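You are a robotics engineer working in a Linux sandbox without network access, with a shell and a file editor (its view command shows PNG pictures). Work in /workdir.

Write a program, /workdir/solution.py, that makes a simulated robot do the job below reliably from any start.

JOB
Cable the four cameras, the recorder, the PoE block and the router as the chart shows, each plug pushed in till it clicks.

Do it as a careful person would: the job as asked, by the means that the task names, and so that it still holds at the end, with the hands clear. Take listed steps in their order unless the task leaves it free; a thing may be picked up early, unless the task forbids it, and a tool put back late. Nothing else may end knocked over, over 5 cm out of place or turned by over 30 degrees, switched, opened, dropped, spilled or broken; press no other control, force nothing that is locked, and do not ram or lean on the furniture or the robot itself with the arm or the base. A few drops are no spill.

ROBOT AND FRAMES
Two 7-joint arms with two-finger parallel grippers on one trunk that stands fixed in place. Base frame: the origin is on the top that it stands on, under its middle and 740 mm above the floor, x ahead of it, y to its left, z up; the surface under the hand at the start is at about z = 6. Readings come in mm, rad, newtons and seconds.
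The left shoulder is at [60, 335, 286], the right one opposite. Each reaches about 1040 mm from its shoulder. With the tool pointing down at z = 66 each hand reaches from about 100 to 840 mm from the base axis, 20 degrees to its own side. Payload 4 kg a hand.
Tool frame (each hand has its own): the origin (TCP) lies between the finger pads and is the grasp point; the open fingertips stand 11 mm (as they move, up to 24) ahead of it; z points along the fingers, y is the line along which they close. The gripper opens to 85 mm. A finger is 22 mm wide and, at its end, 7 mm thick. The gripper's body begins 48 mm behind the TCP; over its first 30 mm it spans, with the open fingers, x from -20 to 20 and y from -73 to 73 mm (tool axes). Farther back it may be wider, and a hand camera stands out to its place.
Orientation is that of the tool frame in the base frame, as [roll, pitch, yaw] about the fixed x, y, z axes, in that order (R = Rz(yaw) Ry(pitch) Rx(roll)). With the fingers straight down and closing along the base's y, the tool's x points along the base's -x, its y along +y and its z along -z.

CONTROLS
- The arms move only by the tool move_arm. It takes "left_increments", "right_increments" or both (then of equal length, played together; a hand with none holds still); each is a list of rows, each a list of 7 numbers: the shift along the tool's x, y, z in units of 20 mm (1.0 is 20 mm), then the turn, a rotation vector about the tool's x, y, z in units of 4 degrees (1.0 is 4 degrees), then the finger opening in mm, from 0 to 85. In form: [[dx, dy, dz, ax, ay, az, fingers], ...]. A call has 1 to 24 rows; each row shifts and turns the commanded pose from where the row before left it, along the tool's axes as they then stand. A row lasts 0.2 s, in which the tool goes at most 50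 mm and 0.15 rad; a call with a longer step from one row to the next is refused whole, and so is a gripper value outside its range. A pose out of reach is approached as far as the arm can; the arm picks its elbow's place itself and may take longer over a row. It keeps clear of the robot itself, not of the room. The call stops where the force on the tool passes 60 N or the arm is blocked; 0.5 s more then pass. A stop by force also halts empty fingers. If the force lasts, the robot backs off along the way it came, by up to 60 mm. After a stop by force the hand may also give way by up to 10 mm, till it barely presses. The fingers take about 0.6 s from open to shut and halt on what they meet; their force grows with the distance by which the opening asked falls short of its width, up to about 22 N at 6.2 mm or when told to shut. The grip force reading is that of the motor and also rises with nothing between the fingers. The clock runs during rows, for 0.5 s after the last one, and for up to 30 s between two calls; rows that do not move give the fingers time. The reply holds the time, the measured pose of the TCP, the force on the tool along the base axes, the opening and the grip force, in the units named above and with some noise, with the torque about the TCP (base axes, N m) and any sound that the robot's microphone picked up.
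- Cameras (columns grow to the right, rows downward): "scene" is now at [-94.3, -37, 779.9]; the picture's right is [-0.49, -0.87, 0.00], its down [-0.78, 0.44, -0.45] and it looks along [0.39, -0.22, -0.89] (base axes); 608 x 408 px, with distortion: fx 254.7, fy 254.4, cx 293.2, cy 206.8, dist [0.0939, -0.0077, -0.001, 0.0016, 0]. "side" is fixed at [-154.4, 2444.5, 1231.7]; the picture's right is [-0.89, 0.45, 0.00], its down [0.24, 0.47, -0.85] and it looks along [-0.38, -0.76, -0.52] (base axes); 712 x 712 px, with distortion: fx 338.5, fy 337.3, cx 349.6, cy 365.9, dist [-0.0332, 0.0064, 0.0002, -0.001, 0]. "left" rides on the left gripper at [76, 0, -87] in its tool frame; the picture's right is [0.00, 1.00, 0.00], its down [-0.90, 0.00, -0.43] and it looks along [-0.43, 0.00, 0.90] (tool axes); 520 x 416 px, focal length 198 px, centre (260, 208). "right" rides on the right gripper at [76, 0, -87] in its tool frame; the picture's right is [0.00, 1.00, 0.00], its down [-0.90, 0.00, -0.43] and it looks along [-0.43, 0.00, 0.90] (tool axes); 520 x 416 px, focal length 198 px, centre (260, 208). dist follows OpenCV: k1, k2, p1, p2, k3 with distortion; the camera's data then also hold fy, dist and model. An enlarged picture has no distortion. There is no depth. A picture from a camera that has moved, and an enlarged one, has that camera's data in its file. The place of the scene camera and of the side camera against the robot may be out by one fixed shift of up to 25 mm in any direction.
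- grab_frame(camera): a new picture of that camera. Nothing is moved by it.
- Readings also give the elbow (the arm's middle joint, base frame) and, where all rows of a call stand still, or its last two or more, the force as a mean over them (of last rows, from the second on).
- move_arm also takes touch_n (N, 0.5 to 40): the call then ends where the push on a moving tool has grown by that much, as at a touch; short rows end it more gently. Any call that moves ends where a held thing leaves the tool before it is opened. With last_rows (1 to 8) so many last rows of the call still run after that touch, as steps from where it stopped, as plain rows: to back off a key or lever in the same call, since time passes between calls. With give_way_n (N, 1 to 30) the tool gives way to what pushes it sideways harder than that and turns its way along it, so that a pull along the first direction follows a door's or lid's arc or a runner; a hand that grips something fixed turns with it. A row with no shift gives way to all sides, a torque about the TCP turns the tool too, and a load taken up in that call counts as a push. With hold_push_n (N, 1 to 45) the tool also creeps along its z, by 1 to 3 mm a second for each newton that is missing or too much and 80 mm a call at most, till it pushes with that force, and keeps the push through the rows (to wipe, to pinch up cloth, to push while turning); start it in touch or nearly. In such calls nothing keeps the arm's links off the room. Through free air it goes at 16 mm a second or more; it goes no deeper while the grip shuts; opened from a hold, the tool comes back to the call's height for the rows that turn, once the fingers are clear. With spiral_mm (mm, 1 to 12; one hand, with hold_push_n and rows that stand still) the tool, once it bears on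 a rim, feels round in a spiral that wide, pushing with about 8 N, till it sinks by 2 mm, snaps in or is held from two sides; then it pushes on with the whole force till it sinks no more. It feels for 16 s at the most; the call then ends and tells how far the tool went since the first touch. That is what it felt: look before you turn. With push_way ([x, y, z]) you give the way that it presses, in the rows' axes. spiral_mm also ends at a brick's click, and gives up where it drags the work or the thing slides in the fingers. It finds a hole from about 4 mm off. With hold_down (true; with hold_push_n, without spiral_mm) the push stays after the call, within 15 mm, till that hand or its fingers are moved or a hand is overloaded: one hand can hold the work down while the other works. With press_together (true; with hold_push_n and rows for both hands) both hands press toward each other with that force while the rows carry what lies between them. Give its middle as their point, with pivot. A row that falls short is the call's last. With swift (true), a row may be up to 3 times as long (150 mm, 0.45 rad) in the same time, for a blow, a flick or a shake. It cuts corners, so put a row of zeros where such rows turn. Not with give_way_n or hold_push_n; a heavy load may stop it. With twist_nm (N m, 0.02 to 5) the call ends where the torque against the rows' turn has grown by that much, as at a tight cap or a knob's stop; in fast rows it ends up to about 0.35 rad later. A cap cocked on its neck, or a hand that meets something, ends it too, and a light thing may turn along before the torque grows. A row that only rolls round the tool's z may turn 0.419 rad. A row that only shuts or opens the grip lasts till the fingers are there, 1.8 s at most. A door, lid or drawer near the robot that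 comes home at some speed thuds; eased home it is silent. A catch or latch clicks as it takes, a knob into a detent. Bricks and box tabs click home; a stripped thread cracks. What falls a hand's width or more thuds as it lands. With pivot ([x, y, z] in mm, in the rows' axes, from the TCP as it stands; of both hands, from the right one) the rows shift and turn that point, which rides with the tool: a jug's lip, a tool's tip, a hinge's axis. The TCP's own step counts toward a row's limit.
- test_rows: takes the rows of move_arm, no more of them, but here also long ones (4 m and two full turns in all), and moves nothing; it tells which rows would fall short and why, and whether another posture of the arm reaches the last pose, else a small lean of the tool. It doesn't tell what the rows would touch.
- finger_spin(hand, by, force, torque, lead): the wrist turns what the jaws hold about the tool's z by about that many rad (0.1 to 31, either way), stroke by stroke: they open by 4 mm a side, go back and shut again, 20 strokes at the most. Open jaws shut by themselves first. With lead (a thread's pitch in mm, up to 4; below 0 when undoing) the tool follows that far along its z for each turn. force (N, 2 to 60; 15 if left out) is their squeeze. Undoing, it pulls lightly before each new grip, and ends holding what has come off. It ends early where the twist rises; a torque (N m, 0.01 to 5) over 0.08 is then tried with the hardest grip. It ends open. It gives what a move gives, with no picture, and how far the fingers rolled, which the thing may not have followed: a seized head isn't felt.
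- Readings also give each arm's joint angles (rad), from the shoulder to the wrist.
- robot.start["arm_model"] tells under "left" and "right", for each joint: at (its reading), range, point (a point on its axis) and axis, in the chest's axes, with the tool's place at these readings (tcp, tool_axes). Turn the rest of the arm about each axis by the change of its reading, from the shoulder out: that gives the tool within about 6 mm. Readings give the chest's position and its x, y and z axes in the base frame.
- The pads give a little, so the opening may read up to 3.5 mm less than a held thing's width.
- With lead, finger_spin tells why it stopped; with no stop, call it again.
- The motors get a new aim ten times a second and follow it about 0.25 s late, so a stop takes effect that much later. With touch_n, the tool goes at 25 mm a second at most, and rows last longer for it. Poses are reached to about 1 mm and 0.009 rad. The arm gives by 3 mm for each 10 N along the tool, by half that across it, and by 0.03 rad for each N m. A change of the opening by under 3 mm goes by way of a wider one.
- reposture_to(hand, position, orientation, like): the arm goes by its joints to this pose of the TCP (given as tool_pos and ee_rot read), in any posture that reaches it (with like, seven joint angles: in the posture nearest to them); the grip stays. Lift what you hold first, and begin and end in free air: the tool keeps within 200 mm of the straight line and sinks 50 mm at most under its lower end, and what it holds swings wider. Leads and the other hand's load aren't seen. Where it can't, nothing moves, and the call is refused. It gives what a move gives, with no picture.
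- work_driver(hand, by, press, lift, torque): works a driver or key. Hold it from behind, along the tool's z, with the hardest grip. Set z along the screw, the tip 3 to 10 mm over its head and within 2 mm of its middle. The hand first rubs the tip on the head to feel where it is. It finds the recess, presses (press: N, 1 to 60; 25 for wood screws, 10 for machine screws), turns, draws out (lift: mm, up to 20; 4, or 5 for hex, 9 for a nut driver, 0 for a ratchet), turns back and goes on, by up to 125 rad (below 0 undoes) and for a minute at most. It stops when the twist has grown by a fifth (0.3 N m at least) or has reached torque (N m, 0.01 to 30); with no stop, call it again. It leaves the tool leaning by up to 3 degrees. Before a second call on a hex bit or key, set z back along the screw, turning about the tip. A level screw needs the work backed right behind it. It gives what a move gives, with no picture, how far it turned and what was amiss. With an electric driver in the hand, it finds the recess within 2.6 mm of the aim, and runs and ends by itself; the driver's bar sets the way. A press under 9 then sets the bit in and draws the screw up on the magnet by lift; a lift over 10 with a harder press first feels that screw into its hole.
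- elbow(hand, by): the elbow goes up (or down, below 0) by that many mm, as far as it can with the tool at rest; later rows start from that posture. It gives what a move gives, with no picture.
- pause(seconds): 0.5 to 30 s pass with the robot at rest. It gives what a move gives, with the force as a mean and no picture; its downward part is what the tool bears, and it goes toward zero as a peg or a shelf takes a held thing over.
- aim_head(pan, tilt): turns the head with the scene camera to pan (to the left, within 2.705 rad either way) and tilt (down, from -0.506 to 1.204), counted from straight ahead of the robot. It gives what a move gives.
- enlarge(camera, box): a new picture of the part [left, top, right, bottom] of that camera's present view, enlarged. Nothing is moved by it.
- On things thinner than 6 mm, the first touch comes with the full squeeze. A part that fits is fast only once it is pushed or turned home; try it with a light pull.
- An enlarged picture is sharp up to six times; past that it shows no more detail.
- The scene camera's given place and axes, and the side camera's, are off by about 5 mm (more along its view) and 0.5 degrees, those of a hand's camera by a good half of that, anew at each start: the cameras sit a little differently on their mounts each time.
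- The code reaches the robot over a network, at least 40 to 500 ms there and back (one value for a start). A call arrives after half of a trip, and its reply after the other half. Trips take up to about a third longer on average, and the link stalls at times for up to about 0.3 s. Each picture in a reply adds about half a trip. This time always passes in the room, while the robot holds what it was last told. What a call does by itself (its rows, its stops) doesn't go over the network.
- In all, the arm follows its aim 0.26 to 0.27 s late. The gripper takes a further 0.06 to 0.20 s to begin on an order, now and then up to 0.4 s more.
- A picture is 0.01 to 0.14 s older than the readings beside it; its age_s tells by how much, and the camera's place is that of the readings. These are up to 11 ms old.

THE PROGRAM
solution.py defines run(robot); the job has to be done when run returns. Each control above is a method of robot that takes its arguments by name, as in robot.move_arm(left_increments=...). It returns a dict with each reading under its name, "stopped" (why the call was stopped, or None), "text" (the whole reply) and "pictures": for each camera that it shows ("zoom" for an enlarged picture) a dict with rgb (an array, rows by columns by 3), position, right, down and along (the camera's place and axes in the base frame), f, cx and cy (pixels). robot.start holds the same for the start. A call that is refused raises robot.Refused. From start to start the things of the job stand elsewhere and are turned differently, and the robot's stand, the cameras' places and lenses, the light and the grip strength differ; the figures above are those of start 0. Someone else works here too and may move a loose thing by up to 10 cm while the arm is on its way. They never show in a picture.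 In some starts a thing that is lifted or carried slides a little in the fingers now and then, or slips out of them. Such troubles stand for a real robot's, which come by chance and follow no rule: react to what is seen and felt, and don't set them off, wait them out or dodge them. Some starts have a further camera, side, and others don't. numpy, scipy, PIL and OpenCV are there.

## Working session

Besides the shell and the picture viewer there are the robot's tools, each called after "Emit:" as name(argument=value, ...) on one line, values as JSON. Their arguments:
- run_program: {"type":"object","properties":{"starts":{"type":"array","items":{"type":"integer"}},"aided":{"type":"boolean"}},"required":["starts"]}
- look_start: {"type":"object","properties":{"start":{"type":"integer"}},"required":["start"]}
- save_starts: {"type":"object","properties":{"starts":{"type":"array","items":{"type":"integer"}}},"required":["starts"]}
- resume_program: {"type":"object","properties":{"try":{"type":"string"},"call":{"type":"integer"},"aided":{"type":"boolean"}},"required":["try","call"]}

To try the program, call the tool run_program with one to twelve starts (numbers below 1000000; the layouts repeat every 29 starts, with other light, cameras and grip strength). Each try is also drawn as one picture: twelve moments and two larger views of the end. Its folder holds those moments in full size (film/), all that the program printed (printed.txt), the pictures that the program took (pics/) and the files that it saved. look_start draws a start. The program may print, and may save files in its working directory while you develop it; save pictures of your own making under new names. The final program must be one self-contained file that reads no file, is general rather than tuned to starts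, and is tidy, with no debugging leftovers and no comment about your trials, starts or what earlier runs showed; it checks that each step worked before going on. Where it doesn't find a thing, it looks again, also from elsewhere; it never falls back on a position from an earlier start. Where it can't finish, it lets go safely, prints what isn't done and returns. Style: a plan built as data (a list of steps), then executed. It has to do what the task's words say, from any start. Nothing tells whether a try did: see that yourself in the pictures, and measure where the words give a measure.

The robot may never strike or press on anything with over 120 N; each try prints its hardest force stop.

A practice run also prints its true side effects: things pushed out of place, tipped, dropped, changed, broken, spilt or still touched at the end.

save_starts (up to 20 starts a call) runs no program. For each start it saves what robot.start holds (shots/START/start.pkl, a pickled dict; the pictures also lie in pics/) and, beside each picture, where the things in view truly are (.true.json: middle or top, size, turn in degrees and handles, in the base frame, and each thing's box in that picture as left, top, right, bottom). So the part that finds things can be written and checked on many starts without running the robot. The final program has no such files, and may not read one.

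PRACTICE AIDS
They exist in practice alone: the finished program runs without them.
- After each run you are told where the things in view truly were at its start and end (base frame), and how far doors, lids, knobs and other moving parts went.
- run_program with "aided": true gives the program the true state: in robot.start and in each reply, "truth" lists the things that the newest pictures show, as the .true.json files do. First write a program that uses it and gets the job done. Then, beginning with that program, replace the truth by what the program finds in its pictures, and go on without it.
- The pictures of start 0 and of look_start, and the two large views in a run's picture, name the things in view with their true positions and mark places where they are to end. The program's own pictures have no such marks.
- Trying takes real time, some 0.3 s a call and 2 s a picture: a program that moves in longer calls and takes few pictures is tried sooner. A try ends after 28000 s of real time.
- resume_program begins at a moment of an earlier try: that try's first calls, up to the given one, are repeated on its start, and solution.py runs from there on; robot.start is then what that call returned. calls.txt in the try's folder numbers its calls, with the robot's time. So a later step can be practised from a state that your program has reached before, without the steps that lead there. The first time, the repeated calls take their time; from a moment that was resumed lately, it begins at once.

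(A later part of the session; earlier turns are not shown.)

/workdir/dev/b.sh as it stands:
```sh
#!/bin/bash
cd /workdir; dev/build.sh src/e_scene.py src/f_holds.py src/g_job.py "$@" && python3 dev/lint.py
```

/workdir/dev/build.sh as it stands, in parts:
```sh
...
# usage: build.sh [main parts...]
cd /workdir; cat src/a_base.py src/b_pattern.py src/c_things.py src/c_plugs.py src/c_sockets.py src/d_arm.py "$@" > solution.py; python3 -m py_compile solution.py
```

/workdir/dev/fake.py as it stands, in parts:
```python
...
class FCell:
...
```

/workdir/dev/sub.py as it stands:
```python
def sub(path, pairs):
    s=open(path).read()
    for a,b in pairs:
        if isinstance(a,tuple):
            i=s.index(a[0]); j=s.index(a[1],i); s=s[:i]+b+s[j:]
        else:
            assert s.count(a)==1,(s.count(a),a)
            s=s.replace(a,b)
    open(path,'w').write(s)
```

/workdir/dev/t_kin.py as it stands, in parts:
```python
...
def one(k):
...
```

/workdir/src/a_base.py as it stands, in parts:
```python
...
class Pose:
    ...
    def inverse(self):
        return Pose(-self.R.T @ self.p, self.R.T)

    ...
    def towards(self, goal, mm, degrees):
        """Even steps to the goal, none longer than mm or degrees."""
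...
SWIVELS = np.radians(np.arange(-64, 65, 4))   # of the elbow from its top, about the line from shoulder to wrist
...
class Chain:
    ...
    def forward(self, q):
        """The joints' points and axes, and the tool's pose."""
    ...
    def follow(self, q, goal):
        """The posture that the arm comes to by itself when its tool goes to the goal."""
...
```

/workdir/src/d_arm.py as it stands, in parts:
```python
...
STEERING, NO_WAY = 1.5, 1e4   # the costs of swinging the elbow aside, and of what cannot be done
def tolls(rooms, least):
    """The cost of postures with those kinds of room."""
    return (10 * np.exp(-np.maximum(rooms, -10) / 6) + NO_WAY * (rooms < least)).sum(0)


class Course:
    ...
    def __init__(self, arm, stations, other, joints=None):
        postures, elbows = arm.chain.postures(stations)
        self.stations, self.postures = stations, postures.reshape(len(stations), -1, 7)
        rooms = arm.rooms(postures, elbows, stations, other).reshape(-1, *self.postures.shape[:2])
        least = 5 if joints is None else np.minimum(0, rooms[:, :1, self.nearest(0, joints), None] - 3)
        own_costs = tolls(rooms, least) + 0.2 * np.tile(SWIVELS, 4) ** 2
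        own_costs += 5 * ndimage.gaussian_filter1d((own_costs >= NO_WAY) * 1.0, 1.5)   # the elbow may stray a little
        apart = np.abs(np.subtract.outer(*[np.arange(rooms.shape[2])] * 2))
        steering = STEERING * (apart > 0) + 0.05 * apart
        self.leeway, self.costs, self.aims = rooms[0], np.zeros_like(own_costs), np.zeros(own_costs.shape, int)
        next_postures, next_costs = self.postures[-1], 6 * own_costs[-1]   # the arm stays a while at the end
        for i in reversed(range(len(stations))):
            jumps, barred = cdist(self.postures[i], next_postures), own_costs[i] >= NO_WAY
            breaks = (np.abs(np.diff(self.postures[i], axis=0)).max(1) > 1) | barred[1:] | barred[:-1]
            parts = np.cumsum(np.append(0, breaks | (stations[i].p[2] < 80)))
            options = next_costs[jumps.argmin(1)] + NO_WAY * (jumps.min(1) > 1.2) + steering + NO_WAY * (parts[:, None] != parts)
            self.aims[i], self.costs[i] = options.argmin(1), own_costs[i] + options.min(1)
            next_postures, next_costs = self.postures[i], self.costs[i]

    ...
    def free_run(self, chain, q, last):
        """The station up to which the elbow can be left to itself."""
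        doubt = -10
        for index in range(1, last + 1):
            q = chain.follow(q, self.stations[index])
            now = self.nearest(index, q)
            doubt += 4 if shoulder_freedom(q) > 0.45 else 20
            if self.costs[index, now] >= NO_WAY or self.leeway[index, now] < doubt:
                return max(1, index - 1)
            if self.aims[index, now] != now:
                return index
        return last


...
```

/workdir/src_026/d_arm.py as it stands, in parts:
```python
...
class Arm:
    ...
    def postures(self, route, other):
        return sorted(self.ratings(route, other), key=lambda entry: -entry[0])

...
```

```bash
cd /workdir; cat src/b_pattern.py src/c_things.py src/c_plugs.py src/c_sockets.py
```

```text
def grid(x, y):
    """Level points, 1 mm apart, over the two ranges."""
    return np.stack(np.meshgrid(np.arange(*x), np.arange(*y), [0]), -1).reshape(-1, 3)


BRIGHT = np.array([1.0, 1.0, 1.0]) / 3
YELLOW = np.array([0.5, 0.5, -1.0])
BLUE = np.array([-1.0, 0.0, 1.0])


class Pattern:
    """The edges of a thing, each with the change of colour that one expects when crossing it inwards."""

    def __init__(self):
        self.points, self.inward, self.facing, self.cues = (np.zeros((0, 3)) for _ in range(4))

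    def edge(self, start, end, inward, facing, cue, spacing):
        n = max(2, round(np.linalg.norm(np.subtract(end, start)) / spacing))
        points = start + np.outer((np.arange(n) + 0.5) / n, np.subtract(end, start))
        self.points = np.vstack([self.points, points])
        self.inward = np.vstack([self.inward, np.tile(inward, (n, 1))])
        self.facing = np.vstack([self.facing, np.tile(facing, (n, 1))])
        self.cues = np.vstack([self.cues, np.tile(cue, (n, 1))])
        return self

    def panel(self, x, y, z, cue, spacing, sides='+-lr'):
        """A rectangle on top (z is a number) or in front (x is a number); the other two are ranges.

        Its sides are l and r along y, and + and - along the other range.
        """
        on_top = np.ndim(z) == 0
        way, facing, span = (X, Z, x) if on_top else (Z, -X, z)
        level = Z * z if on_top else X * x
        for side, value, inward in (('-', span[0], way), ('+', span[1], -way)):
            if side in sides:
                self.edge(level + way * value + Y * y[0], level + way * value + Y * y[1], inward, facing, cue, spacing)
        for side, value, inward in (('r', y[0], Y), ('l', y[1], -Y)):
            if side in sides:
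                self.edge(level + Y * value + way * span[0], level + Y * value + way * span[1], inward, facing, cue, spacing)
        return self

    def scores(self, views, pose, changes, gap):
        """How well the views agree, from -1 to 1, with the pose changed by each (x, y, z, roll, dip, heading)."""
        middle = self.points.mean(0)
        turns = pose.R @ Rotation.from_rotvec(np.radians(changes[:, 3:])).as_matrix()
        middles = pose(middle + changes[:, :3])[:, None]
        total = np.zeros(len(changes))
        for view in views:
            sight = pose.inverse()(view.camera.p) - self.points
            seen = (sight * self.facing).sum(1) > 0.1 * np.linalg.norm(sight, axis=1)
            if not seen.any():
                continue
            pixel = np.linalg.norm(sight, axis=1).mean() / view.f
            image = view.logs(max(0.6, 0.5 * gap / pixel))
            inner, outer = (middles + (self.points - middle + side * gap * self.inward)[seen] @ turns.transpose(0, 2, 1)
                            for side in (1, -1))
            step = ((view.sample(image, inner) - view.sample(image, outer)) * self.cues[seen]).sum(-1)
            total += (step / (np.abs(step) + 0.2) * view.shows(inner)).mean(1)
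        return total / len(views)

    def changed(self, pose, change):
        middle = self.points.mean(0)
        swing = Rotation.from_rotvec(np.radians(change[3:])).as_matrix()
        return pose * Pose(middle + change[:3] - swing @ middle, swing)

    def fit(self, views, pose, ranges, gaps, samples=320):
        """The best pose within the ranges around the given one, and its score; each gap is a finer search."""
        random = np.random.default_rng(0)
        ranges = np.array(ranges, float)
        size = self.points.var(0)
        per_mm = np.append(np.ones(3), np.degrees(1 / np.sqrt(size.sum() - size + 1)))
        changes = random.uniform(-ranges, ranges, (samples * 5, 6))
        for gap in gaps:
            for spread in (0.8, 0.5, 0.3, 0.15):
                best = changes[np.argsort(-self.scores(views, pose, changes, gap))[:samples // 16]]
                noise = random.normal(0, np.minimum(ranges / 2, gap * per_mm) * spread, (samples, 6))
                noise[::16] = 0
                changes = np.clip(np.repeat(best, 16, 0) + noise, -ranges, ranges)
        scores = self.scores(views, pose, changes, gaps[-1])
        best = changes[np.argsort(-scores)[:12]]
        alike = (np.abs(best - best[0]) < gaps[-1] * per_mm).all(1)
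        return self.changed(pose, best[alike].mean(0)), scores.max()

    def edges_seen(self, view, pose, reach):
        """For the points whose edge shows within reach: their indices, pixels, and the edge's normal in mm a pixel."""
        steps = np.linspace(-reach, reach, 25)
        lines = pose(self.points[:, None] + steps[:, None] * self.inward[:, None])
        colours = np.exp(view.sample(view.logs(0.7), lines))
        slopes = np.gradient((colours / colours.mean(1, keepdims=True) * self.cues[:, None]).sum(-1), axis=1)
        weights = np.maximum(slopes - 0.6 * slopes.max(1, keepdims=True), 0) + 1e-9
        offsets = weights @ steps / weights.sum(1)
        sight = pose.inverse()(view.camera.p) - self.points
        good = np.flatnonzero((np.maximum(slopes, 0).sum(1) > 0.12) & (slopes.sum(1) > 0.06) & view.shows(lines[:, 12])
                              & (weights @ steps ** 2 / weights.sum(1) - offsets ** 2 < (reach / 3) ** 2)
                              & ((sight * self.facing).sum(1) > 0.1 * np.linalg.norm(sight, axis=1)))
        points = (self.points + offsets[:, None] * self.inward)[good]
        pixels = view.project(pose(points))
        along = view.project(pose(points + np.cross(self.inward, self.facing)[good])) - pixels
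        normals = along[:, ::-1] * [1, -1] / np.linalg.norm(along, axis=1, keepdims=True)
        return good, pixels, normals * np.linalg.norm(sight[good], axis=1, keepdims=True) / view.f

    def refine(self, views, pose, expected, doubts, reaches=(0.9, 0.5)):
        """Lays the edges on those in the views, weighed against an expected pose with its six doubts.

        Gives the pose, and the share of the edges that agree with it.
        """
        middle = self.points.mean(0)

        def misses(change):
            moved = self.changed(pose, change)
            off = expected.inverse() * moved
            turned = np.degrees(Rotation.from_matrix(off.R).as_rotvec())
            edges = [((view.project(moved(self.points[good])) - pixels) * normals).sum(1) / 0.2
                     for view, (good, pixels, normals) in zip(views, seen)]
            edges = np.concatenate(edges)
            return np.concatenate([np.append(off(middle) - middle, turned) / doubts, edges / (1 + edges ** 2) ** 0.25])

        for reach in reaches:
            seen = [self.edges_seen(view, pose, reach) for view in views]
            result = least_squares(misses, np.zeros(6))
            pose = self.changed(pose, result.x)
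        return pose, (np.abs(result.fun[6:]) < 1).sum() / (len(self.points) * len(views))


# ---------------------------------------------------------------- the things on the bench
# The row of devices has its origin on the bench, under the recorder's port PoE 1.

RECORDER_TOP = 41.2
RECORDER_MARKS = np.array([[3.5, y, RECORDER_TOP] for y in (0, -32, -64, -96, -160)])

ROW = (Pattern()
       .panel((0, 152), (-184, 24), RECORDER_TOP, -BRIGHT, 12)
       .panel((0, 92), (-317, -209), 34.0, BRIGHT, 10)
       .panel((0, 80), (-453, -341), 34.0, BLUE - BRIGHT, 10))

MARKS = Pattern()
for mark in RECORDER_MARKS:
    MARKS.panel((mark[0] - 2.1, mark[0] + 2.1), (mark[1] - 1.6, mark[1] + 1.6), RECORDER_TOP, BRIGHT, 1.0)

PORTS = {'camera A': (0, 204, 14.2), 'recorder PoE 1': (0, 0, 16.2), 'recorder PoE 2': (0, -32, 16.2),
         'recorder PoE 3': (0, -64, 16.2), 'recorder LAN': (0, -160, 16.2), 'router 1': (0, -232, 16.2),
         'router 2': (0, -264, 16.2), 'PoE block uplink': (0, -366, 16.2), 'PoE block 1': (0, -404, 16.2),
         'camera D': (0, -530, 14.2)}
OPENING = Pattern().panel(0, (-6.3, 6.3), (-4.1, 7.0), -BRIGHT, 1.0)

# What stands about the row and has to be kept clear of: a box's lowest and highest corner, and a radius around it.
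FAR = 2000
OBSTACLES = np.array([
    (-FAR, -FAR, -FAR, FAR, -640, FAR, 0),    # side wall
    (340, -FAR, -FAR, FAR, FAR, FAR, 0),      # back wall
    (-FAR, -FAR, -FAR, FAR, FAR, 0, 0),       # bench
    (195, -520, 0, FAR, 0, 360, 0),           # chart
    (183, 26, 74, FAR, 157, 124, 8),          # bullet cameras: bodies and feet
    (200, 18, 0, FAR, 165, 74, 0),
    (65, 204, 0, 65, 204, 15, 43),            # dome camera A: foot, ball and port
    (65, 204, 0, 65, 204, 59, 34),
    (0, 192, 0, 30, 216, 27, 0),
    (65, -530, 0, 65, -530, 15, 43),          # dome camera D
    (65, -530, 0, 65, -530, 59, 34),
    (0, -542, 0, 30, -518, 27, 0),
    (0, -455, 0, 152, 24, 42, 0),             # recorder, router and PoE block
    (20, 385, 0, FAR, FAR, 330, 0),           # the neighbouring job's chart
], float)


def room_at(points):
    """How far points in the row's frame are from the nearest obstacle."""
    points = np.asarray(points)[..., None, :]
    outside = np.maximum(np.maximum(OBSTACLES[:, :3] - points, points - OBSTACLES[:, 3:6]), 0)
    return (np.linalg.norm(outside, axis=-1) - OBSTACLES[:, 6]).min(-1)


def find_row(views):
    """The row's pose, roughly, from wide views."""
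    places = np.array([(x, y, 0, 0, 0, 0) for x in range(250, 560, 6) for y in range(-250, 360, 6)], float)
    best = places[ROW.scores(views, Pose(), places, 8.0).argmax()]
    return ROW.fit(views, Pose(best[:3]), (10, 10, 0, 0, 0, 5), (5.0, 2.5))[0]


def find_marks(view, row, slack):
    """The white marks over the recorder's ports that the view shows, and their pixels."""
    steps = np.arange(-slack, slack + 0.1, 1.1)
    changes = np.array([(x, y, z, 0, 0, 0) for x in steps for y in steps for z in 0.7 * steps[::3]])
    best = changes[np.argsort(-MARKS.scores([view], row, changes, 1.2))[:3]]
    pose, score = max((MARKS.fit([view], MARKS.changed(row, change), (2, 2, 2, 0, 0, 1.5), (1.0, 0.8), 96) for change in best),
                      key=lambda entry: entry[1])
    marks, pixels = [], []
    for mark in RECORDER_MARKS:
        centre = pose(mark)
        for _ in range(2):
            plan = Plan(centre[:2] - 3.2, centre[:2] + 3.25, centre[2], 0.1)
            light = view.sample(view.rgb, plan.points).mean(-1)
            dark, bright = np.percentile(light, [25, 90])
            weight = np.clip((light - dark) / (bright - dark + 1), 0.3, 0.7) - 0.3 + 1e-9
            centre = np.tensordot(weight, plan.points, 2) / weight.sum()
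        if score > 0.6 and bright > 2 * dark and np.linalg.norm(centre - pose(mark)) < 1.2 and view.shows(plan.points).all():
            marks.append(mark)
            pixels.append(view.project(centre))
    note('marks', pose, score, len(marks))  #dev
    return np.reshape(marks, (-1, 3)), np.reshape(pixels, (-1, 2))


def calibrate(views, row):
    """How the camera really sits on its mount, and the row's pose, from views of the recorder's marks."""
    def unpack(v):
        return Pose(v[:3], Rotation.from_rotvec(np.radians(v[3:6])).as_matrix()), Pose.at(v[6:9], v[9])

    def misses(v):
        correction, pose = unpack(v)
        rows = [v[:3] / (3, 3, 5), v[3:6] / 0.3, v[8:9] / 0.2]
        for view, (marks, pixels) in zip(views, sightings):
            view.camera = view.tool * CAMERA * correction
            rows.append((view.project(pose(marks)) - pixels).ravel() / 0.2)
        return np.concatenate(rows)

    values = [0] * 6 + [*row.p, row.heading]
    for slack in (22, 3.3):
        sightings = [find_marks(view, unpack(values)[1], slack) for view in views]
        values = least_squares(misses, values, loss='soft_l1').x
        miss = np.percentile(np.abs(misses(values)), 90) * 0.2
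        note('calibration', values, miss)  #dev
    if miss > 1.2 or sum(len(marks) >= 3 for marks, _ in sightings) < len(views) - 1:
        raise Trouble("the recorder's marks weren't seen well")
    return unpack(values)


# ---------------------------------------------------------------- the leads
# A plug's origin is in its middle.

TIP, SEATED = 22.3, 12.5   # the plug's tip, and how far that goes into a port
BOOT = -3.5                # the middle of the block that the fingers hold

# Each lead's colour against the bench's, as logarithms of red, green and blue, and the cue for its edges.
Colour = namedtuple('Colour', 'tint cue')
COLOURS = {'white': Colour((0.37, 0.34, 0.29), 2 * BRIGHT),
           'black': Colour((-1.0, -1.03, -1.06), -BRIGHT),
           'red': Colour((0.06, -0.78, -0.85), np.array([0.8, -0.4, -0.4])),
           'orange': Colour((0.25, -0.28, -0.79), np.array([0.7, 0.0, -0.7])),
           'pink': Colour((0.33, -0.11, 0.01), np.array([1.6, -1.2, -0.4])),
           'purple': Colour((-0.35, -0.67, -0.14), np.array([0.2, -1.4, 1.2]))}
SHADES = (0, -0.25, -0.45)   # the bench itself, and shadows on it


def with_latch(pattern, spacing):
    pattern.edge((22.4, -2.6, 5.3), (22.4, 2.6, 5.3), -X, Z, BRIGHT, spacing / 2)
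    for side in (1, -1):
        pattern.edge((12.3, side * 2.93, 5.5), (22, side * 2.93, 5.2), -side * Y, Z, BRIGHT, spacing)
        pattern.edge((11.9, side * 1.9, 5.6), (11.9, side * 2.7, 5.6), X, Z, BRIGHT, spacing / 2)
        pattern.edge((3.5, side * 1.6, 7.6), (11.5, side * 1.6, 5.9), -side * Y, Z, BRIGHT, spacing)
    return pattern.edge((2.7, -1.3, 7.6), (2.7, 1.3, 7.6), X, Z, BRIGHT, spacing / 3)


def with_ribs(pattern, cue, spacing):
    for side in (1, -1):
        pattern.edge((-11, side * 5.1, 0), (-22, side * 3.5, 0), -side * Y, Z, cue, spacing)
        pattern.edge((-25, side * 2.35, 0), (-33, side * 2.35, 0), -side * Y, Z, cue, spacing)
    return pattern


def boot_pattern(colour, spacing, half_width=6.6, top=4.8):
    """A plug's coloured part, which looks much the same whichever way up it lies."""
    cue, pattern = COLOURS[colour].cue, Pattern()
    for side in (1, -1):
        pattern.edge((-7.5, side * half_width, top - 1.5), (3, side * half_width, top - 1.5), -side * Y, Z, cue, spacing * 0.7)
        pattern.edge((3.3, side * (half_width - 2), top), (3.3, side * (half_width - 0.6), top), -X, Z, cue, spacing / 4)
    return with_ribs(pattern, cue, spacing)


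def plug_pattern(colour, spacing):
    return with_latch(boot_pattern(colour, spacing), spacing)


def held_pattern(colour):
    """What shows of a plug between the fingers, where its boot lies in their shade."""
    pattern = with_ribs(with_latch(Pattern(), 1.0), COLOURS[colour].cue, 2.5)
    for side in (1, -1):
        pattern.edge((3.3, side * 2.5, 4.8), (3.3, side * 5.0, 4.8), -X, Z, -BRIGHT, 0.6)
    return pattern


def lead_masks(view, plan):
    """Where on the plan each colour shows."""
    logs, shown = plan.of(view)
    coarse = max(1, round(1.5 / plan.grain))
    levels = np.clip((logs[::coarse, ::coarse] - 2.3) * 75, 0, 255).astype(np.uint8)
    bench = cv2.resize(cv2.medianBlur(levels, 41), logs.shape[1::-1]) / 75 + 2.3
    tints = {name: colour.tint for name, colour in COLOURS.items()}
    tints['black'] = np.log(0.28 + 17 / np.exp(bench))   # it stands out less where the bench is dim
    offs = [logs - bench - tint for tint in (*SHADES, *tints.values())]
    misfits = [off.var(-1) / 0.06 ** 2 + off.mean(-1) ** 2 / 0.2 ** 2 for off in offs]
    nearest = np.argmin(misfits, 0)
    masks = {name: (nearest == index) & shown for index, name in enumerate(COLOURS, len(SHADES))}
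    gleams = ndimage.binary_closing(masks['black'], iterations=round(2 / plan.grain))
    masks['black'] |= gleams & (nearest > 0) & (nearest < len(SHADES))
    return masks


def find_plugs(view, plan, mask, colour):
    """(score, pose) for each plug of that colour that lies on the plan, the plainest first."""
    solid = ndimage.binary_fill_holes(ndimage.binary_closing(mask, iterations=2))
    width = ndimage.distance_transform_edt(solid) * plan.grain
    peaks = np.argwhere((width == ndimage.maximum_filter(width, round(11 / plan.grain))) & (width > 3.5) & (width < 10))
    pattern, tried, found = plug_pattern(colour, 2.0), [], []
    for peak in sorted(peaks, key=lambda cell: -width[tuple(cell)]):
        middle = plan.points[tuple(peak)]
        if len(tried) == 8 or any(np.linalg.norm(middle - other) < 7 for other in tried):
            continue
        tried.append(middle)
        guesses = [Pose.at(middle, heading).ahead(-BOOT) for heading in range(0, 360, 10)]
        guesses.sort(key=lambda pose: -pattern.scores([view], pose, np.zeros((1, 6)), 2.0)[0])
        other = next(pose for pose in guesses if abs(wrapped(pose.heading - guesses[0].heading)) > 35)
        found.append(max((pattern.fit([view], guess, (11, 4, 0, 0, 0, 15), (1.8, 1.1), 128)[::-1]
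                          for guess in (guesses[0], other)), key=lambda entry: entry[0]))
    plugs = []
    for score, pose in sorted(found, key=lambda entry: -entry[0]):
        flanks = min(plan.value(solid, pose(grid((-8, 1), y))).mean() for y in ((3, 6), (-5, -2)))
        cable = plan.value(solid, pose(grid((-40, -12), (-1, 2)))).mean()
        apart = all((np.abs(other.inverse()(pose(BOOT * X))[:2]) > (36, 8)).any() for _, other in plugs)
        if score > 0.3 and flanks > (0.3 if score > 0.5 else 0.55) and cable > 0.4 and apart:
            plugs.append((score, pose))
    return plugs


# ---------------------------------------------------------------- the bullet cameras' loose sockets
# A socket's origin is in its face, on the line along which a plug goes in.

SOCKETS = {'camera B': 131.5, 'camera C': 51}   # where along the row their cables leave the cameras' feet
FEET, CABLE = 235, 226                          # how far back those are, and how far a socket reaches from there
SOCKET_AXIS = 8.6
LABEL = np.array([11.6, 0, 11.2])
SOCKET = (Pattern()
          .panel((LABEL[0] - 7.5, LABEL[0] + 7.5), (-7.5, 7.5), LABEL[2], YELLOW, 1.2)
          .edge((3, -8, 10.6), (3, 8, 10.6), X, Z, BRIGHT, 1.0))
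NOTCH = (Pattern()   # the top of its opening, with the slot for the latch
         .panel(0, (-1.9, 1.9), (5.3, 7.2), -BRIGHT, 0.5, '+lr')
         .edge((0, 3.6, 4.1), (0, 5.5, 4.1), -Z, -X, -BRIGHT, 0.4)
         .edge((0, -3.6, 4.1), (0, -5.5, 4.1), -Z, -X, -BRIGHT, 0.4))


def yellow(tints):
    return (tints @ YELLOW > 0.55) & (tints[..., 0] - tints[..., 1] < 0.33)


def label_mask(view, plan):
    logs, shown = plan.of(view)
    return yellow(logs - np.median(logs[shown], 0)) & shown


def letter_on(view, socket):
    """B has a bar across its middle, where C is open."""
    def shade(x, y):
        return view.sample(view.logs(), socket(LABEL + np.stack(np.meshgrid(x, y, [0]), -1)[:, :, 0]))[..., :2].mean()
    paper, stem = shade([-4, 0, 4], [-5.5, 5.5]), shade([-2, 0, 2], [1.6, 2.2])
    note('letter', paper, stem, shade([0, 0.4, 0.8], [-1.4, -0.6, 0.2]))  #dev
    return 'B' if shade([0, 0.4, 0.8], [-1.4, -0.6, 0.2]) < (paper + stem) / 2 else 'C'


def find_sockets(view, row):
    """The poses of the sockets that lie with their labels up, by their cameras' names."""
    plan = Plan(row.p[:2] + (-70, -20), row.p[:2] + (200, 182), SOCKET_AXIS + LABEL[2], 0.5)
    patches, count = ndimage.label(ndimage.binary_fill_holes(ndimage.binary_closing(label_mask(view, plan), iterations=2)))
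    found = []
    for index in range(1, count + 1):
        points = plan.points[patches == index]
        if 90 < len(points) * plan.grain ** 2 < 400:
            guesses = [Pose.at(points.mean(0), heading).ahead(*-LABEL) for heading in range(0, 360, 10)]
            guess = max(guesses, key=lambda pose: SOCKET.scores([view], pose, np.zeros((1, 6)), 1.5)[0] + 0.15 * pose.R[0, 0])
            pose, score = SOCKET.fit([view], guess, (2, 2, 0, 35, 0, 8), (1.5, 0.8), 128)
            pose = Pose.at(pose(LABEL), pose.heading).ahead(*-LABEL)
            note('socket', row.inverse() * pose, score)  #dev
            if score > 0.35:
                found.append((score, letter_on(view, pose), pose))
    return {f'camera {letter}': pose for _, letter, pose in sorted(found, key=lambda entry: entry[0])}
```

```bash
cd /workdir; cat dev/t_kin.py dev/fake.py /tmp/t4.py dev/off.py dev/sm.sh dev/tr.py
```

```text
exec(open('/workdir/dev/t_reach.py').read().split("if __name__")[0])
import collections
from multiprocessing import Pool
def one(k):
    j=mk(k); c=j.cell; R=c.robot; out=[]; t=time.time(); cnt=collections.Counter(); wall=[999]
    def nt(*a):
        w=a[0].strip(); cnt[w]+=1
        if w=='reposture' and a[3]: cnt['aloft']+=1
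        if len(sys.argv)==2: print(*[np.round(x,2) if isinstance(x,(np.ndarray,float)) else x for x in a])
    globals()['note']=nt
    put=R.put
    def put2(h,q):
        put(h,q)
        if h=='right': b=c.right.body(q)[:18]; wall[0]=min(wall[0],(c.row.inverse()(b[:,:3])[:,1]+640-46).min())
    R.put=put2
    def survey(spot):
        middle = c.row([*np.clip(spot, (-220, -480), (SURVEY_X, 200)), 0]); arm = c.arms_for(middle[1])[0]
        arm.other.park(); arm.travel(arm.pose.at_height(max(arm.pose.p[2], 150)), hand_at(middle + (45, 0, 290)), opening=85)
    def tr(tag,f,*a):
        try: f(*a); return True
        except Trouble as e: out.append(f'[{tag}: {e}]'); return False
    for s in TILES+[(-220,-430),(-220,-160),(-220,110)]: tr(f'survey{s}',survey,s)
    def do(lead,plug,port):
        survey(lead.home)
        trip=lead.trip_to(plug,port)
        if not trip:
            trip=lead.trip(plug,[],c.arms_for(plug.p[1]),RELAY_LEANS); out.append(f'{lead.colour[:3]}{"2" if lead.anchor else "1"}:'+(f'({trip.arm.name[0]}{trip.lean})' if trip else 'XX')); return
        arm=trip.arm
        if trip.lean not in(0,27) or trip.lookout.p[0]!=lookouts(plug,trip.lean)[0].p[0]: out.append(f'{lead.colour[:3]}:{arm.name[0]}{trip.lean}')
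        arm.other.park()
        arm.travel(arm.pose.at_height(max(arm.pose.p[2], 150)), trip.lookout.at_height(150), trip.lookout, opening=28, then=[poised(plug, trip.lean), *(pose * plug_hold(trip.lean) for pose in (lying(plug), *trip.way))])
        arm.move(poised(plug,trip.lean),plug*plug_hold(trip.lean)); arm.load=arm.pose.inverse()*plug
        carry(arm,[plug.moved(z=25)]); carry(arm,trip.way[:-1],then=trip.way[-1:])
        if port in SOCKETS:
            so=c.sockets[port]; s=c.row*Pose((100,87,8.6)); lean=so.lean_for(s); h=c.left
            h.travel(h.pose.at_height(max(h.pose.p[2], 190)), hand_at(c.row([95,90,190])))
            route=so.route(s,lean); h.travel(route[0],then=route[1:]); h.move(*route[1:-1],so.place(87)*socket_hold(HOLDER_LEAN))
            carry(arm,[so.place(87).ahead(-TIP-45,0,30),so.place(87).ahead(SEATED-TIP)]); h.move(h.aim.moved(z=145)); h.park()
        else: carry(arm,trip.way[-1:])
        arm.load=None; arm.move(arm.aim.moved(z=45))
    for col,lead in j.leads.items():
        ps=plugs_of(k,col)
        if not ps: continue
        for plug,port in zip(ps,lead.ports):
            if not lead.is_due(port): continue
            tr(col+'1',do,lead,plug,port)
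            c.seated.add(port); tr(col+'2',do,lead,c.row*rest_of(col,port),lead.other_port(port)); c.seated.clear()
    return k,ROWS[k],' '.join(out),'| steer',cnt['steered'],'flip',cnt['reposture'],'aloft',cnt['aloft'],'wall',round(wall[0]),'robot s',round(R.r['time']),'cpu',round(time.time()-t)
if __name__=='__main__':
    for r in Pool(2).imap(one,list(map(int,sys.argv[1:]))): print(*r,flush=True)
exec(open('/workdir/dev/off.py').read())
ROWS={k:(364 if k in(6,10,12,13,17,21) else 414, -48 if k in(6,16) else 3 if k in(1,4,5,17,20) else 103 if k in(11,13,15,21,24) else 154 if k in (9,19,23) else 53) for k in range(29)}
class Fake:
    class Refused(Exception): pass
    def __init__(s,k):
        s.start=dict(pickle.load(open(f'/workdir/shots/{k}/start.pkl','rb'))); s.r=dict(s.start); s.r['stopped']=None
        s.ch={h:Chain(s.start['arm_model'][h],np.array(s.start['chest position'])) for h in('left','right')}
        for h in s.ch: s.put(h,np.array(s.r[h+'_joint angles']))
        s.rep=0; s.calls=0
    def put(s,h,q):
        t=s.ch[h].forward(q)[2]; s.r[h+'_joint angles']=q; s.r[h+'_tool_pos']=t.p; s.r[h+'_ee_rot']=Rotation.from_matrix(t.R).as_euler('xyz')
    def move_arm(s,**a):
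        for h in s.ch:
            if h+'_increments' in a:
                q=s.r[h+'_joint angles']; t=s.ch[h].forward(q)[2]; route=[]
                for r in a[h+'_increments']:
                    t=t*Pose(np.array(r[:3])*20,Rotation.from_rotvec(np.radians(np.array(r[3:6])*4)).as_matrix()); route.append(t); s.r['time']+=.2
                for g in route: q=s.ch[h].follow(q,g)
                s.r['time']+=.8; s.calls+=1
                s.put(h,q)
        return dict(s.r)
    def reposture_to(s,hand,position,orientation,like):
        s.r['time']+=3+3*np.abs(np.array(like)-s.r[hand+'_joint angles']).max(); s.rep+=1
        s.put(hand,s.ch[hand].follow(np.array(like),Pose(position,Rotation.from_euler('xyz',orientation).as_matrix()))); return dict(s.r)
class FCell:
    def __init__(s,k):
        s.robot=Fake(k); s.reply=dict(s.robot.r); s.row=Pose.at((*ROWS[k],0))
        s.left,s.right=Arm(s,'left'),Arm(s,'right'); s.left.other,s.right.other=s.right,s.left
    def call(s,c,**a):
        s.reply=getattr(s.robot,c)(**a); return s.reply
src=open('/workdir/dev/t_kin.py').read().split("if __name__=='__main__':\n    for r in Pool")[0]
src=src.replace("wall[0]=min(wall[0],","g=(c.row.inverse()(b[:,:3])[:,1]+640-46).min(); g<24 and print('GAP',round(g),PREV[0],q,c.right.chain.forward(q)[2]); PREV[0]=q; wall[0]=min(wall[0],")
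PREV=[0]
exec(src)
k=int(sys.argv[1]); sys.argv=['x','y']
print(one(k))
import sys,pickle,glob,json,os
sys.path.insert(0,'/workdir')
import numpy as np
np.set_printoptions(precision=2,suppress=True,linewidth=170)
src=''.join(open(f'/workdir/src/{p}.py').read() for p in os.environ.get('PARTS','a_base b_pattern c_things c_plugs c_sockets d_arm').split())
exec(compile(src,'parts','exec'))
def note(*a): 
    if VERB[0]: print(*a)
VERB=[False]
def load(f,corr=None,opening=85,**k):
    d=pickle.load(open(f,'rb'))
    v=View(d['pic'],d.get('opening',opening),corr if corr is not None else Pose(*d['corr']),d.get('shift',np.zeros(3))); v.d=d; v.name=f
    if d.get('row') is not None: v.row=Pose(*d['row'])
    return v
from PIL import Image, ImageDraw
def cal_run(r,h,row):
    vs=[load(f'/workdir/runs/{r}/{h}_cal{i}.pkl',Pose()) for i in range(4)]
    px=[find_marks(v,row) for v in vs]
    def un(x): return Pose(x[:3],Rotation.from_rotvec(np.radians(x[3:6])).as_matrix()),Pose.at([*x[6:8],x[9]],x[8])
    def mis(x):
        c,P=un(x); out=[x[:3]/3,x[3:6]/.3,x[9:]/1.5]
        for v,p in zip(vs,px):
            v.camera=v.given*c; out.append((v.project(P(RECORDER_MARKS))-p).ravel()/.15)
        return np.concatenate(out)
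    return un(least_squares(mis,[0]*6+[*row.p[:2],0,0]).x)
def patch(v,frame,o,ex,ey,w,h,res,step=5,label=''):
    """ortho patch; o = local point at top-left, ex/ey unit local directions"""
    i,j=np.meshgrid(np.arange(int(w/res)),np.arange(int(h/res)))
    o,ex,ey=map(lambda a:np.array(a,float),(o,ex,ey))
    P=frame(o+i[...,None]*res*ex+j[...,None]*res*ey)
    I=Image.fromarray(v.sample(v.rgb,P)); d=ImageDraw.Draw(I)
    for t in np.arange(-1000,1000,1.0):
        u=(t-o@np.abs(ex))*ex.sum()/res
        if 0<=u<I.width:
            d.line([u,0,u,3 if t%step else 8],fill=(255,0,0))
            if t%step==0: d.text((u+2,8),'%g'%t,fill=(255,0,0))
        u=(t-o@np.abs(ey))*ey.sum()/res
        if 0<=u<I.height:
            d.line([0,u,3 if t%step else 8,u],fill=(255,0,0))
            if t%step==0: d.text((10,u-5),'%g'%t,fill=(255,0,0))
    d.text((30,I.height-12),label,fill=(0,255,0))
    return np.array(I)
def sheet(ims,cols,out='/workdir/v/a.png'):
    h=max(i.shape[0] for i in ims); w=max(i.shape[1] for i in ims)
    W=np.zeros((h*((len(ims)+cols-1)//cols),w*cols,3),np.uint8)
    for j,i in enumerate(ims): W[j//cols*h:j//cols*h+i.shape[0],j%cols*w:j%cols*w+i.shape[1]]=i
    Image.fromarray(W).save(out); print(W.shape)
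exec(compile(open('/workdir/src/e_scene.py').read(),'scene','exec'))
PAL={'white':(255,255,255),'black':(0,255,0),'red':(255,0,0),'orange':(255,160,0),'pink':(255,150,220),'purple':(120,0,255)}
def draw(sc,scale=1,label=''):
    im=sc.view.sample(sc.view.rgb,sc.plan.points); m=np.full_like(im,70); m[~sc.open]=30
    for c,k in sc.masks.items(): m[k]=PAL[c]
    o=np.hstack([im[::-1,::-1],m[::-1,::-1]]); I=Image.fromarray(cv2.resize(o,None,fx=scale,fy=scale,interpolation=cv2.INTER_AREA)); ImageDraw.Draw(I).text((2,2),label,fill=(255,255,0)); return np.array(I)
def whole(files,scale=1.0,label=''):
    vs=[load(f) for f in files]; row=vs[0].row
    pl=Plan(row.p[:2]+(-330,-650),row.p[:2]+(90,330),5,1/scale); out=np.zeros(pl.points.shape,np.uint8); best=np.full(pl.points.shape[:2],1e9)
    for v in vs:
        d=np.abs(pl.points[...,1]-v.camera.p[1])+1e6*~v.shows(pl.points); k=(d<best)&(d<1e6); out[k]=v.sample(v.rgb,pl.points)[k]; best[k]=d[k]
    I=Image.fromarray(out[::-1,::-1]); ImageDraw.Draw(I).text((2,2),label,fill=(255,255,0)); return np.array(I)
#!/bin/bash
# summary of a run: sm.sh 024 [starts]
r=$1; shift; ss="$@"; [ -z "$ss" ] && ss=$(ls -d runs/${r}_start* | sed 's/.*start//' | sort -n)
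for s in $ss; do echo "== $s"; grep -E 'PLAN|SEATED|TROUBLE|RELAY|UNTANGLE|HEARD|EMPTY|END|refused|its limit|holds|CAP' runs/${r}_start$s/log.txt | sed -E "s/^ *([0-9]+)\.[0-9] +/\1 /; s/SEATED ([a-z]+) .*/+\1/; s/TROUBLE/!/; s/the //g; s/[\(\)',]//g" | cut -c1-110 | tr '\n' ';'; echo; done
import sys,re,glob,collections
# tr.py run pattern : lists troubles with the last pictures
run,pat=sys.argv[1],sys.argv[2]
cnt=collections.Counter()
for d in sorted(glob.glob(f'runs/{run}_start*'),key=lambda s:int(s.split('start')[1])):
    pics=[];last={}
    for l in open(d+'/log.txt'):
        l=l.replace('np.float64','').replace(' -0.0 0.0>','>')
        w=l.split()
        if len(w)<2: continue
        if w[1].startswith('#'): pics.append(w[1][1:]+w[2][0])
        if w[1]=='ADVANCE': last={'adv':' '.join(w[2:-2])}; pics=[]
        if w[1] in('touched','take','inspect','RELAY','grip','held'): last[w[1]]=' '.join(w[2:])
        if w[1]=='TROUBLE':
            cnt[re.sub('white|orange|red|black|pink|purple|left|right','X',' '.join(w[2:]))]+=1
            if re.search(pat,l):
                print(d.split('start')[1],w[0],last.get('adv','')[:28],'|',' '.join(pics[-3:]),'|',' '.join(f'{k}:{last[k][:48]}' for k in sys.argv[3:] if k in last))
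if pat=='NONE':
    for k,v in cnt.most_common(): print(v,k)
```

```bash
cd /workdir; dev/b.sh; python3 /tmp/t4.py 6 2>&1 | cut -c1-260 | tail -12; python3 /tmp/t4.py 12 2>&1 | cut -c1-260| tail -12
```

```text
undefined set()
unused defs set()
unknown self/arm attrs set()
unused globals set()
   travel right <279.0 -363.0 290.0 | 180.0 -0.0 180.0> cost 1.6
   travel right <363.7 -453.8 128.0 | 160.0 -0.0 180.0> cost 3.43
   steered right [-1.25  0.39 -1.14  2.11 -2.69 -0.91 -0.43] [ 0. -0. -0.  0. -0.  0. -0.]
   travel right <279.0 -363.0 290.0 | 180.0 -0.0 180.0> cost 1.33
   travel right <309.7 -293.8 128.0 | 160.0 -10.0 180.0> cost 8.87
   steered right [-1.77  0.47 -2.1   2.05 -2.73 -1.36 -0.48] [-0. -0. -0.  0. -0.  0. -0.]
   steered right [-0.82  0.57 -1.33  2.37 -2.57 -0.84 -1.29] [ 0. -0. -0.  0. -0.  0. -0.]
   steered right [-1.42  0.5  -1.83  1.76 -2.74 -1.68 -0.47] [-0. -0. -0.  0. -0.  0. -0.]
   steered right [-1.57  0.27 -1.68  1.76 -2.9  -1.59 -0.16] [-0. -0. -0.  0. -0.  0. -0.]
   travel right <279.0 -363.0 290.0 | 180.0 -0.0 180.0> cost 1.66
   travel right <363.7 -272.2 128.0 | -160.0 -0.0 180.0> cost 3.38
(6, (364, -48), 'bla1:(r-25) pin:r-10 pur:r-10', '| steer', 41, 'flip', 3, 'aloft', 0, 'wall', 12, 'robot s', 601, 'cpu', 19)
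   steered right [ 1.96  0.55  1.7   1.61  2.6  -1.61 -0.26] [ 0. -0.  0.  0.  0.  0.  0.]
   travel right <279.0 -262.0 290.0 | 180.0 -0.0 180.0> cost 1.53
   travel right <363.7 -352.8 128.0 | 160.0 -0.0 180.0> cost 22.24
   reposture right [-2.   -0.34 -1.52  1.89  2.79 -1.29  0.23] False 12.16
   travel right <279.0 -262.0 290.0 | 180.0 -0.0 180.0> cost 1.41
   travel right <361.3 -77.4 128.0 | -171.0 -0.0 180.0> cost 8.41
   steered right [-1.26 -0.46 -1.48  1.65  2.69 -1.54 -0.19] [ 0.  0.  0.  0.  0.  0. -0.]
   steered right [-1.29 -0.58 -1.34  1.65  2.57 -1.63 -0.04] [0. 0. 0. 0. 0. 0. 0.]
   steered right [-1.42 -0.45 -1.04  1.84  2.76 -1.53  0.44] [ 0. -0.  0.  0.  0. -0.  0.]
   travel right <279.0 -262.0 290.0 | 180.0 -0.0 180.0> cost 1.65
   travel right <363.7 -171.2 128.0 | -160.0 -0.0 180.0> cost 2.45
(12, (364, 53), 'bla:r-10 pin:r-10', '| steer', 51, 'flip', 3, 'aloft', 0, 'wall', -6, 'robot s', 707, 'cpu', 22)
```

```bash
cd /workdir; python3 /tmp/t4.py 6 2>&1 | cut -c1-260 | grep -B4 -A2 GAP; echo ======; python3 /tmp/t4.py 12 2>&1 | cut -c1-260| grep -B5 -A2 GAP
```

```text
   travel right <189.0 -478.0 290.0 | 180.0 -0.0 180.0> cost 7.64
   steered right [ 0.26  0.53 -1.22  1.57 -2.64 -1.4  -1.52] [-0. -0. -0.  0. -0.  0. -0.]
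   steered right [-1.42  0.45 -2.31  2.12 -2.8  -1.35 -1.01] [-0.  0. -0.  0.  0. -0. -0.]
   steered right [-1.74  0.35 -2.44  2.12 -2.91 -1.3  -0.79] [-0.  0. -0.  0.  0. -0. -0.]
GAP 12 [-1.75  0.35 -2.44  2.12 -2.91 -1.3  -0.79] [-1.96  0.92 -2.33  2.11 -2.52 -1.73 -0.5 ] <189.0 -478.0 290.0 | 180.0 -0.0 -180.0>
   travel right <189.0 -208.0 290.0 | 180.0 -0.0 180.0> cost 4.88
   steered right [-1.39  0.66 -2.48  2.2  -2.75 -1.49 -1.23] [-0.  0. -0.  0. -0.  0. -0.]
======
   steered right [ 2.12  0.41  2.18  1.88  2.81 -1.52  0.13] [0. 0. 0. 0. 0. 0. 0.]
   steered right [ 1.96  0.53  2.19  1.88  2.72 -1.59  0.29] [0. 0. 0. 0. 0. 0. 0.]
   steered right [ 1.78  0.68  2.23  1.87  2.62 -1.71  0.49] [-0. -0.  0.  0.  0.  0.  0.]
   travel right <279.0 -414.0 290.0 | 180.0 -0.0 180.0> cost 1.43
   travel right <363.7 -492.8 128.0 | 160.0 -0.0 180.0> cost 5.55
GAP -2 [ 2.07 -0.56  2.52  2.4   4.01 -0.42 -0.65] [ 2.07 -0.65  2.47  2.35  4.15 -0.46 -0.45] <323.2 -476.9 34.2 | -180.0 -0.0 180.0>
GAP -6 [ 2.07 -0.65  2.47  2.35  4.15 -0.46 -0.45] [ 2.1  -0.68  2.45  2.29  4.12 -0.51 -0.44] <345.8 -476.9 34.2 | -180.0 -0.0 180.0>
GAP 5 [ 2.1  -0.68  2.45  2.29  4.12 -0.51 -0.44] [ 1.97 -0.59  2.27  2.25  3.94 -0.64 -0.29] <345.8 -476.9 79.2 | -180.0 -0.0 180.0>
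   travel right <279.0 -414.0 290.0 | 180.0 -0.0 180.0> cost 2.79
   travel right <313.3 -315.0 128.0 | 154.5 -10.0 180.0> cost 18.29
```

```bash
cd /workdir; cat > /tmp/t5.py <<'E'
src=open('/workdir/dev/t_kin.py').read().split("if __name__=='__main__':\n    for r in Pool")[0]
src=src.replace("wall[0]=min(wall[0],","g=(c.row.inverse()(b[:,:3])[:,1]+640-46).min(); print('Q',round(g),q,c.right.chain.forward(q)[2]); wall[0]=min(wall[0],")
exec(src)
k=int(sys.argv[1]); sys.argv=['x','y']
print(one(k))
E
python3 /tmp/t5.py 12 2>&1 | cut -c1-200 | grep -B12 -m1 'Q -2'; python3 /tmp/t5.py 6 2>&1 | cut -c1-200 | grep -B14 -m1 'Q 12'; python3 -c "
exec(open('/workdir/dev/fake.py').read())
c=FCell(0); print(c.right.chain.low,c.right.chain.high,c.right.chain.lengths)"
```

```text
Q 190 [ 0.54  0.63  0.86  2.46  2.   -0.52  1.3 ] <323.1 -351.0 36.2 | 180.0 -0.0 180.0>
Q 190 [ 0.56  0.66  0.88  2.39  2.05 -0.57  1.22] <345.7 -351.0 36.2 | 180.0 -0.0 180.0>
Q 190 [ 0.7   0.56  1.07  2.36  2.3  -0.68  1.01] <345.7 -351.0 81.2 | 180.0 -0.0 180.0>
   travel right <279.0 -414.0 290.0 | 180.0 -0.0 180.0> cost 1.43
Q 127 [ 1.58  0.33  2.34  2.07  2.9  -1.31  0.85] <279.0 -414.0 290.0 | -180.0 -0.0 180.0>
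   travel right <363.7 -492.8 128.0 | 160.0 -0.0 180.0> cost 5.55
Q 111 [ 1.49  0.22  2.16  2.1   2.94 -1.17  0.69] <296.0 -429.8 262.0 | 176.0 -0.0 -180.0>
Q 95 [ 1.37  0.02  1.87  2.12  3.12 -1.03  0.38] <312.9 -445.6 234.0 | 172.0 -0.0 -180.0>
Q 45 [ 1.87 -0.45  2.18  2.1   3.64 -0.84 -0.34] <363.7 -492.8 150.0 | 160.0 -0.0 -180.0>
Q 34 [ 1.92 -0.49  2.23  2.13  3.7  -0.78 -0.39] <363.7 -492.8 128.0 | 160.0 -0.0 -180.0>
Q 27 [ 2.19 -0.61  2.68  2.41  4.14 -0.31 -0.76] <304.1 -471.1 25.0 | 160.0 -0.0 -180.0>
Q 27 [ 2.07 -0.56  2.52  2.4   4.01 -0.42 -0.65] <304.1 -471.1 50.0 | 160.0 -0.0 -180.0>
Q -2 [ 2.07 -0.65  2.47  2.35  4.15 -0.46 -0.45] <323.2 -476.9 34.2 | -180.0 -0.0 180.0>
Q 344 [-1.22 -0.52 -1.08  1.99 -0.46  1.43 -2.87] <279.1 -208.0 290.1 | 180.0 -0.0 180.0>
   reposture right [ 0.48  0.51 -0.93  1.46 -2.73 -1.38 -1.43] False 7.68
Q 307 [-0.37 -0.01 -1.01  1.73 -1.6   0.02 -2.15] <537.2 42.4 613.5 | 140.0 54.6 104.9>
Q 322 [ 0.48  0.51 -0.93  1.46 -2.73 -1.38 -1.43] <279.6 62.2 289.9 | 180.0 -0.0 -180.0>
Q 322 [ 0.48  0.51 -0.93  1.46 -2.73 -1.38 -1.43] <279.0 62.0 290.1 | 180.0 -0.0 -180.0>
   travel right <189.0 -478.0 290.0 | 180.0 -0.0 180.0> cost 7.64
Q 317 [ 0.36  0.42 -0.97  1.58 -2.79 -1.33 -1.38] <272.6 23.4 290.1 | 180.0 -0.0 -180.0>
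Q 315 [ 0.26  0.53 -1.22  1.57 -2.64 -1.39 -1.52] <272.6 23.4 290.1 | 180.0 -0.0 -180.0>
   steered right [ 0.26  0.53 -1.22  1.57 -2.64 -1.4  -1.52] [-0. -0. -0.  0. -0.  0. -0.]
Q 95 [-1.14  0.6  -2.26  2.12 -2.69 -1.44 -1.28] <227.6 -246.6 289.9 | 180.0 -0.0 -180.0>
Q 131 [-1.42  0.45 -2.31  2.12 -2.8  -1.35 -1.02] <227.6 -246.6 289.9 | 180.0 -0.0 -180.0>
   steered right [-1.42  0.45 -2.31  2.12 -2.8  -1.35 -1.01] [-0.  0. -0.  0.  0. -0. -0.]
Q 175 [-1.75  0.35 -2.44  2.12 -2.91 -1.3  -0.79] <227.6 -246.6 289.9 | 180.0 -0.0 -180.0>
   steered right [-1.74  0.35 -2.44  2.12 -2.91 -1.3  -0.79] [-0.  0. -0.  0.  0. -0. -0.]
Q 12 [-1.96  0.92 -2.33  2.11 -2.52 -1.73 -0.5 ] <189.0 -478.0 290.0 | 180.0 -0.0 -180.0>
[-3.05 -2.2  -3.05  0.03 -3.05 -2.04 -3.05] [3.05 2.2  3.05 2.53 3.05 2.04 3.05] [420.8  314.42 309.5 ]
```

```bash
cd /workdir; python3 - <<'E'
exec(open('dev/sub.py').read())
sub('src/d_arm.py',[("own_costs = tolls(rooms, least) + 0.2 * np.tile(SWIVELS, 4) ** 2","own_costs = tolls(rooms, least) + np.tile(0.2 * SWIVELS ** 2 + 30 * (SWIVELS / SWIVELS[-1]) ** 16, 4)"),
("            if self.costs[index, now] >= NO_WAY or self.leeway[index, now] < doubt:","            strays = np.abs(self.postures[index, now] - q).max() > 0.3\n            if strays or self.costs[index, now] >= NO_WAY or self.leeway[index, now] < doubt:")])
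s=open('dev/fake.py').read()
s=s.replace("for g in route: q=s.ch[h].follow(q,g)","for g in route: q=follow_lim(s.ch[h],q,g)")
s=s.replace("class Fake:","""def follow_lim(c,q,goal):
    points,axes,tool=c.forward(q)
    for step in (*tool.towards(goal,10,2),goal,goal):
        J=np.vstack([np.cross(axes,points[7]-points[:7]).T/1000,axes.T])
        miss=np.append((step.p-tool.p)/1000,Rotation.from_matrix(step.R@tool.R.T).as_rotvec())
        free=np.ones(7)
        for _ in range(3):
            Jf=J*free; dq=Jf.T@np.linalg.solve(Jf@Jf.T+1e-4*np.eye(6),miss)
            bad=((q+dq>c.high)|(q+dq<c.low))&(free>0)
            if not bad.any(): break
            free[bad]=0
        q=np.clip(q+dq,c.low,c.high); points,axes,tool=c.forward(q)
    return q
class Fake:""")
open('dev/fake.py','w').write(s)
E
python3 dev/t_kin.py 6 12 16 10 13 17 21 1 4 5 0 9 | cut -c1-330
```

```text
6 (364, -48) bla1:(r-25) pin:r-10 pur:r-10 | steer 49 flip 3 aloft 0 wall 48 robot s 640 cpu 23
12 (364, 53) bla:r-10 pin:r-10 | steer 50 flip 3 aloft 0 wall 25 robot s 724 cpu 27
16 (414, -48) bla:r0 pin:r-10 | steer 53 flip 2 aloft 0 wall 39 robot s 684 cpu 24
10 (364, 53) bla:r-10 bla1:XX pin:r-10 | steer 49 flip 1 aloft 0 wall 25 robot s 632 cpu 24
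13 (364, 103) bla:r-10 pin:r-10 | steer 47 flip 1 aloft 0 wall 44 robot s 689 cpu 25
17 (364, 3) red:r-10 pin:r-10 | steer 44 flip 6 aloft 0 wall 45 robot s 653 cpu 21
21 (364, 103) bla:r-10 pin1:(l0) | steer 70 flip 2 aloft 0 wall 48 robot s 766 cpu 23
1 (414, 3) bla1:(r28) | steer 63 flip 2 aloft 0 wall 46 robot s 714 cpu 24
4 (414, 3)  | steer 59 flip 4 aloft 0 wall 40 robot s 764 cpu 24
5 (414, 3) whi1:(l-25) red:r-10 bla1:(r-25) bla:r-10 | steer 47 flip 3 aloft 0 wall 48 robot s 680 cpu 25
0 (414, 53) bla:r0 | steer 62 flip 5 aloft 0 wall 41 robot s 804 cpu 26
9 (414, 154) ora:l-10 bla:r-10 bla:r-10 | steer 50 flip 1 aloft 0 wall 34 robot s 730 cpu 24
```

```bash
cd /workdir; dev/b.sh; head -30 dev/t_reach.py | cut -c1-220; ls runs/026_start4 | head -60 | tr '\n' ' '
```

```text
undefined set()
unused defs set()
unknown self/arm attrs set()
unused globals set()
exec(open('/workdir/dev/fake.py').read())
for p in('f_holds','g_job'): exec(compile(open(f'/workdir/src/{p}.py').read(),p,'exec'))
def note(*a): pass
sys.path.insert(0,'/workdir/dev'); from lay import things
import time
rows=pickle.load(open('/workdir/dev/rows.pkl','rb'))
def mk(k):
    r=Fake(k); r.start.update(r.r); j=Job(r); j.cell.row=Pose.at((*ROWS[k],0)); return j
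def plugs_of(k,c):
    T=things(k); pl=[T.get(f'{w} {c} patch plug') for w in('first','second')]
    if None in pl:
        t=T.get(f'{c} patch lead')
        if not t: return None
        P=np.array(t['corners'])[:,:2]; P=P[np.argsort(-P[:,0])]; f=P[:2]; b=P[2:4] if len(P)==4 else P[-2:]
        if len(P)==8: f=P[[0,2]]; b=P[[4,6]]
        d=f.mean(0)-b.mean(0); h=np.degrees(np.arctan2(d[1],d[0])); ps=[Pose.at((*p,5),h).ahead(45) for p in f]
    else: ps=[Pose.at((*p['centre'][:2],5),wrapped(2*(pl[0]['yaw']+90))/2) for p in pl]
    return sorted(ps,key=lambda p:-p.p[1])
if __name__=='__main__':
  for k in map(int,sys.argv[1:]):
    j=mk(k); c=j.cell; out=[]; t=time.time()
    for col,lead in j.leads.items():
        ps=plugs_of(k,col)
        if not ps: continue
        s=col[:3]+':'
        for plug,port in zip(ps,lead.ports):
            if not lead.is_due(port): s+=' -'; continue
            tr=lead.trip_to(plug,port,c.port(port).ahead(-TIP-20).at_height(45))
            if tr: s+=f' {tr.arm.name[0]}{tr.lean}'
            else:
001_left_cal.pkl 002_left_cal.pkl 003_left_cal.pkl 004_left_cal.pkl 005_left_cal.pkl 006_right_cal.pkl 007_right_cal.pkl 008_right_cal.pkl 009_right_cal.pkl 010_right_cal.pkl 011_survey.pkl 012_survey.pkl 013_survey.pkl 014_sockets.pkl 015_socket.pkl 016_raised.pkl 017_sockets.pkl 018_socket.pkl 019_raised.pkl 020_parted.pkl 021_survey.pkl 022_above_white.pkl 023_behind_white.pkl 024_held_white.pkl 025_held_white.pkl 026_survey.pkl 027_above_white.pkl 028_behind_white.pkl 029_held_white.pkl 030_held_white.pkl 031_survey.pkl 032_above_orange.pkl 033_behind_orange.pkl 034_held_orange.pkl 035_held_orange.pkl 036_survey.pkl 037_above_orange.pkl 038_behind_orange.pkl 039_held_orange.pkl 040_sockets.pkl 041_sockets.pkl 042_sockets.pkl 043_sockets.pkl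 044_sockets.pkl 045_socket.pkl 046_sockets.pkl 047_socket.pkl 048_sockets.pkl 049_sockets.pkl 050_sockets.pkl 051_sockets.pkl 052_sockets.pkl 053_socket.pkl 054_sockets.pkl 055_socket.pkl 056_survey.pkl 057_above_orange.pkl 058_behind_orange.pkl 059_held_orange.pkl 060_sockets.pkl 
```

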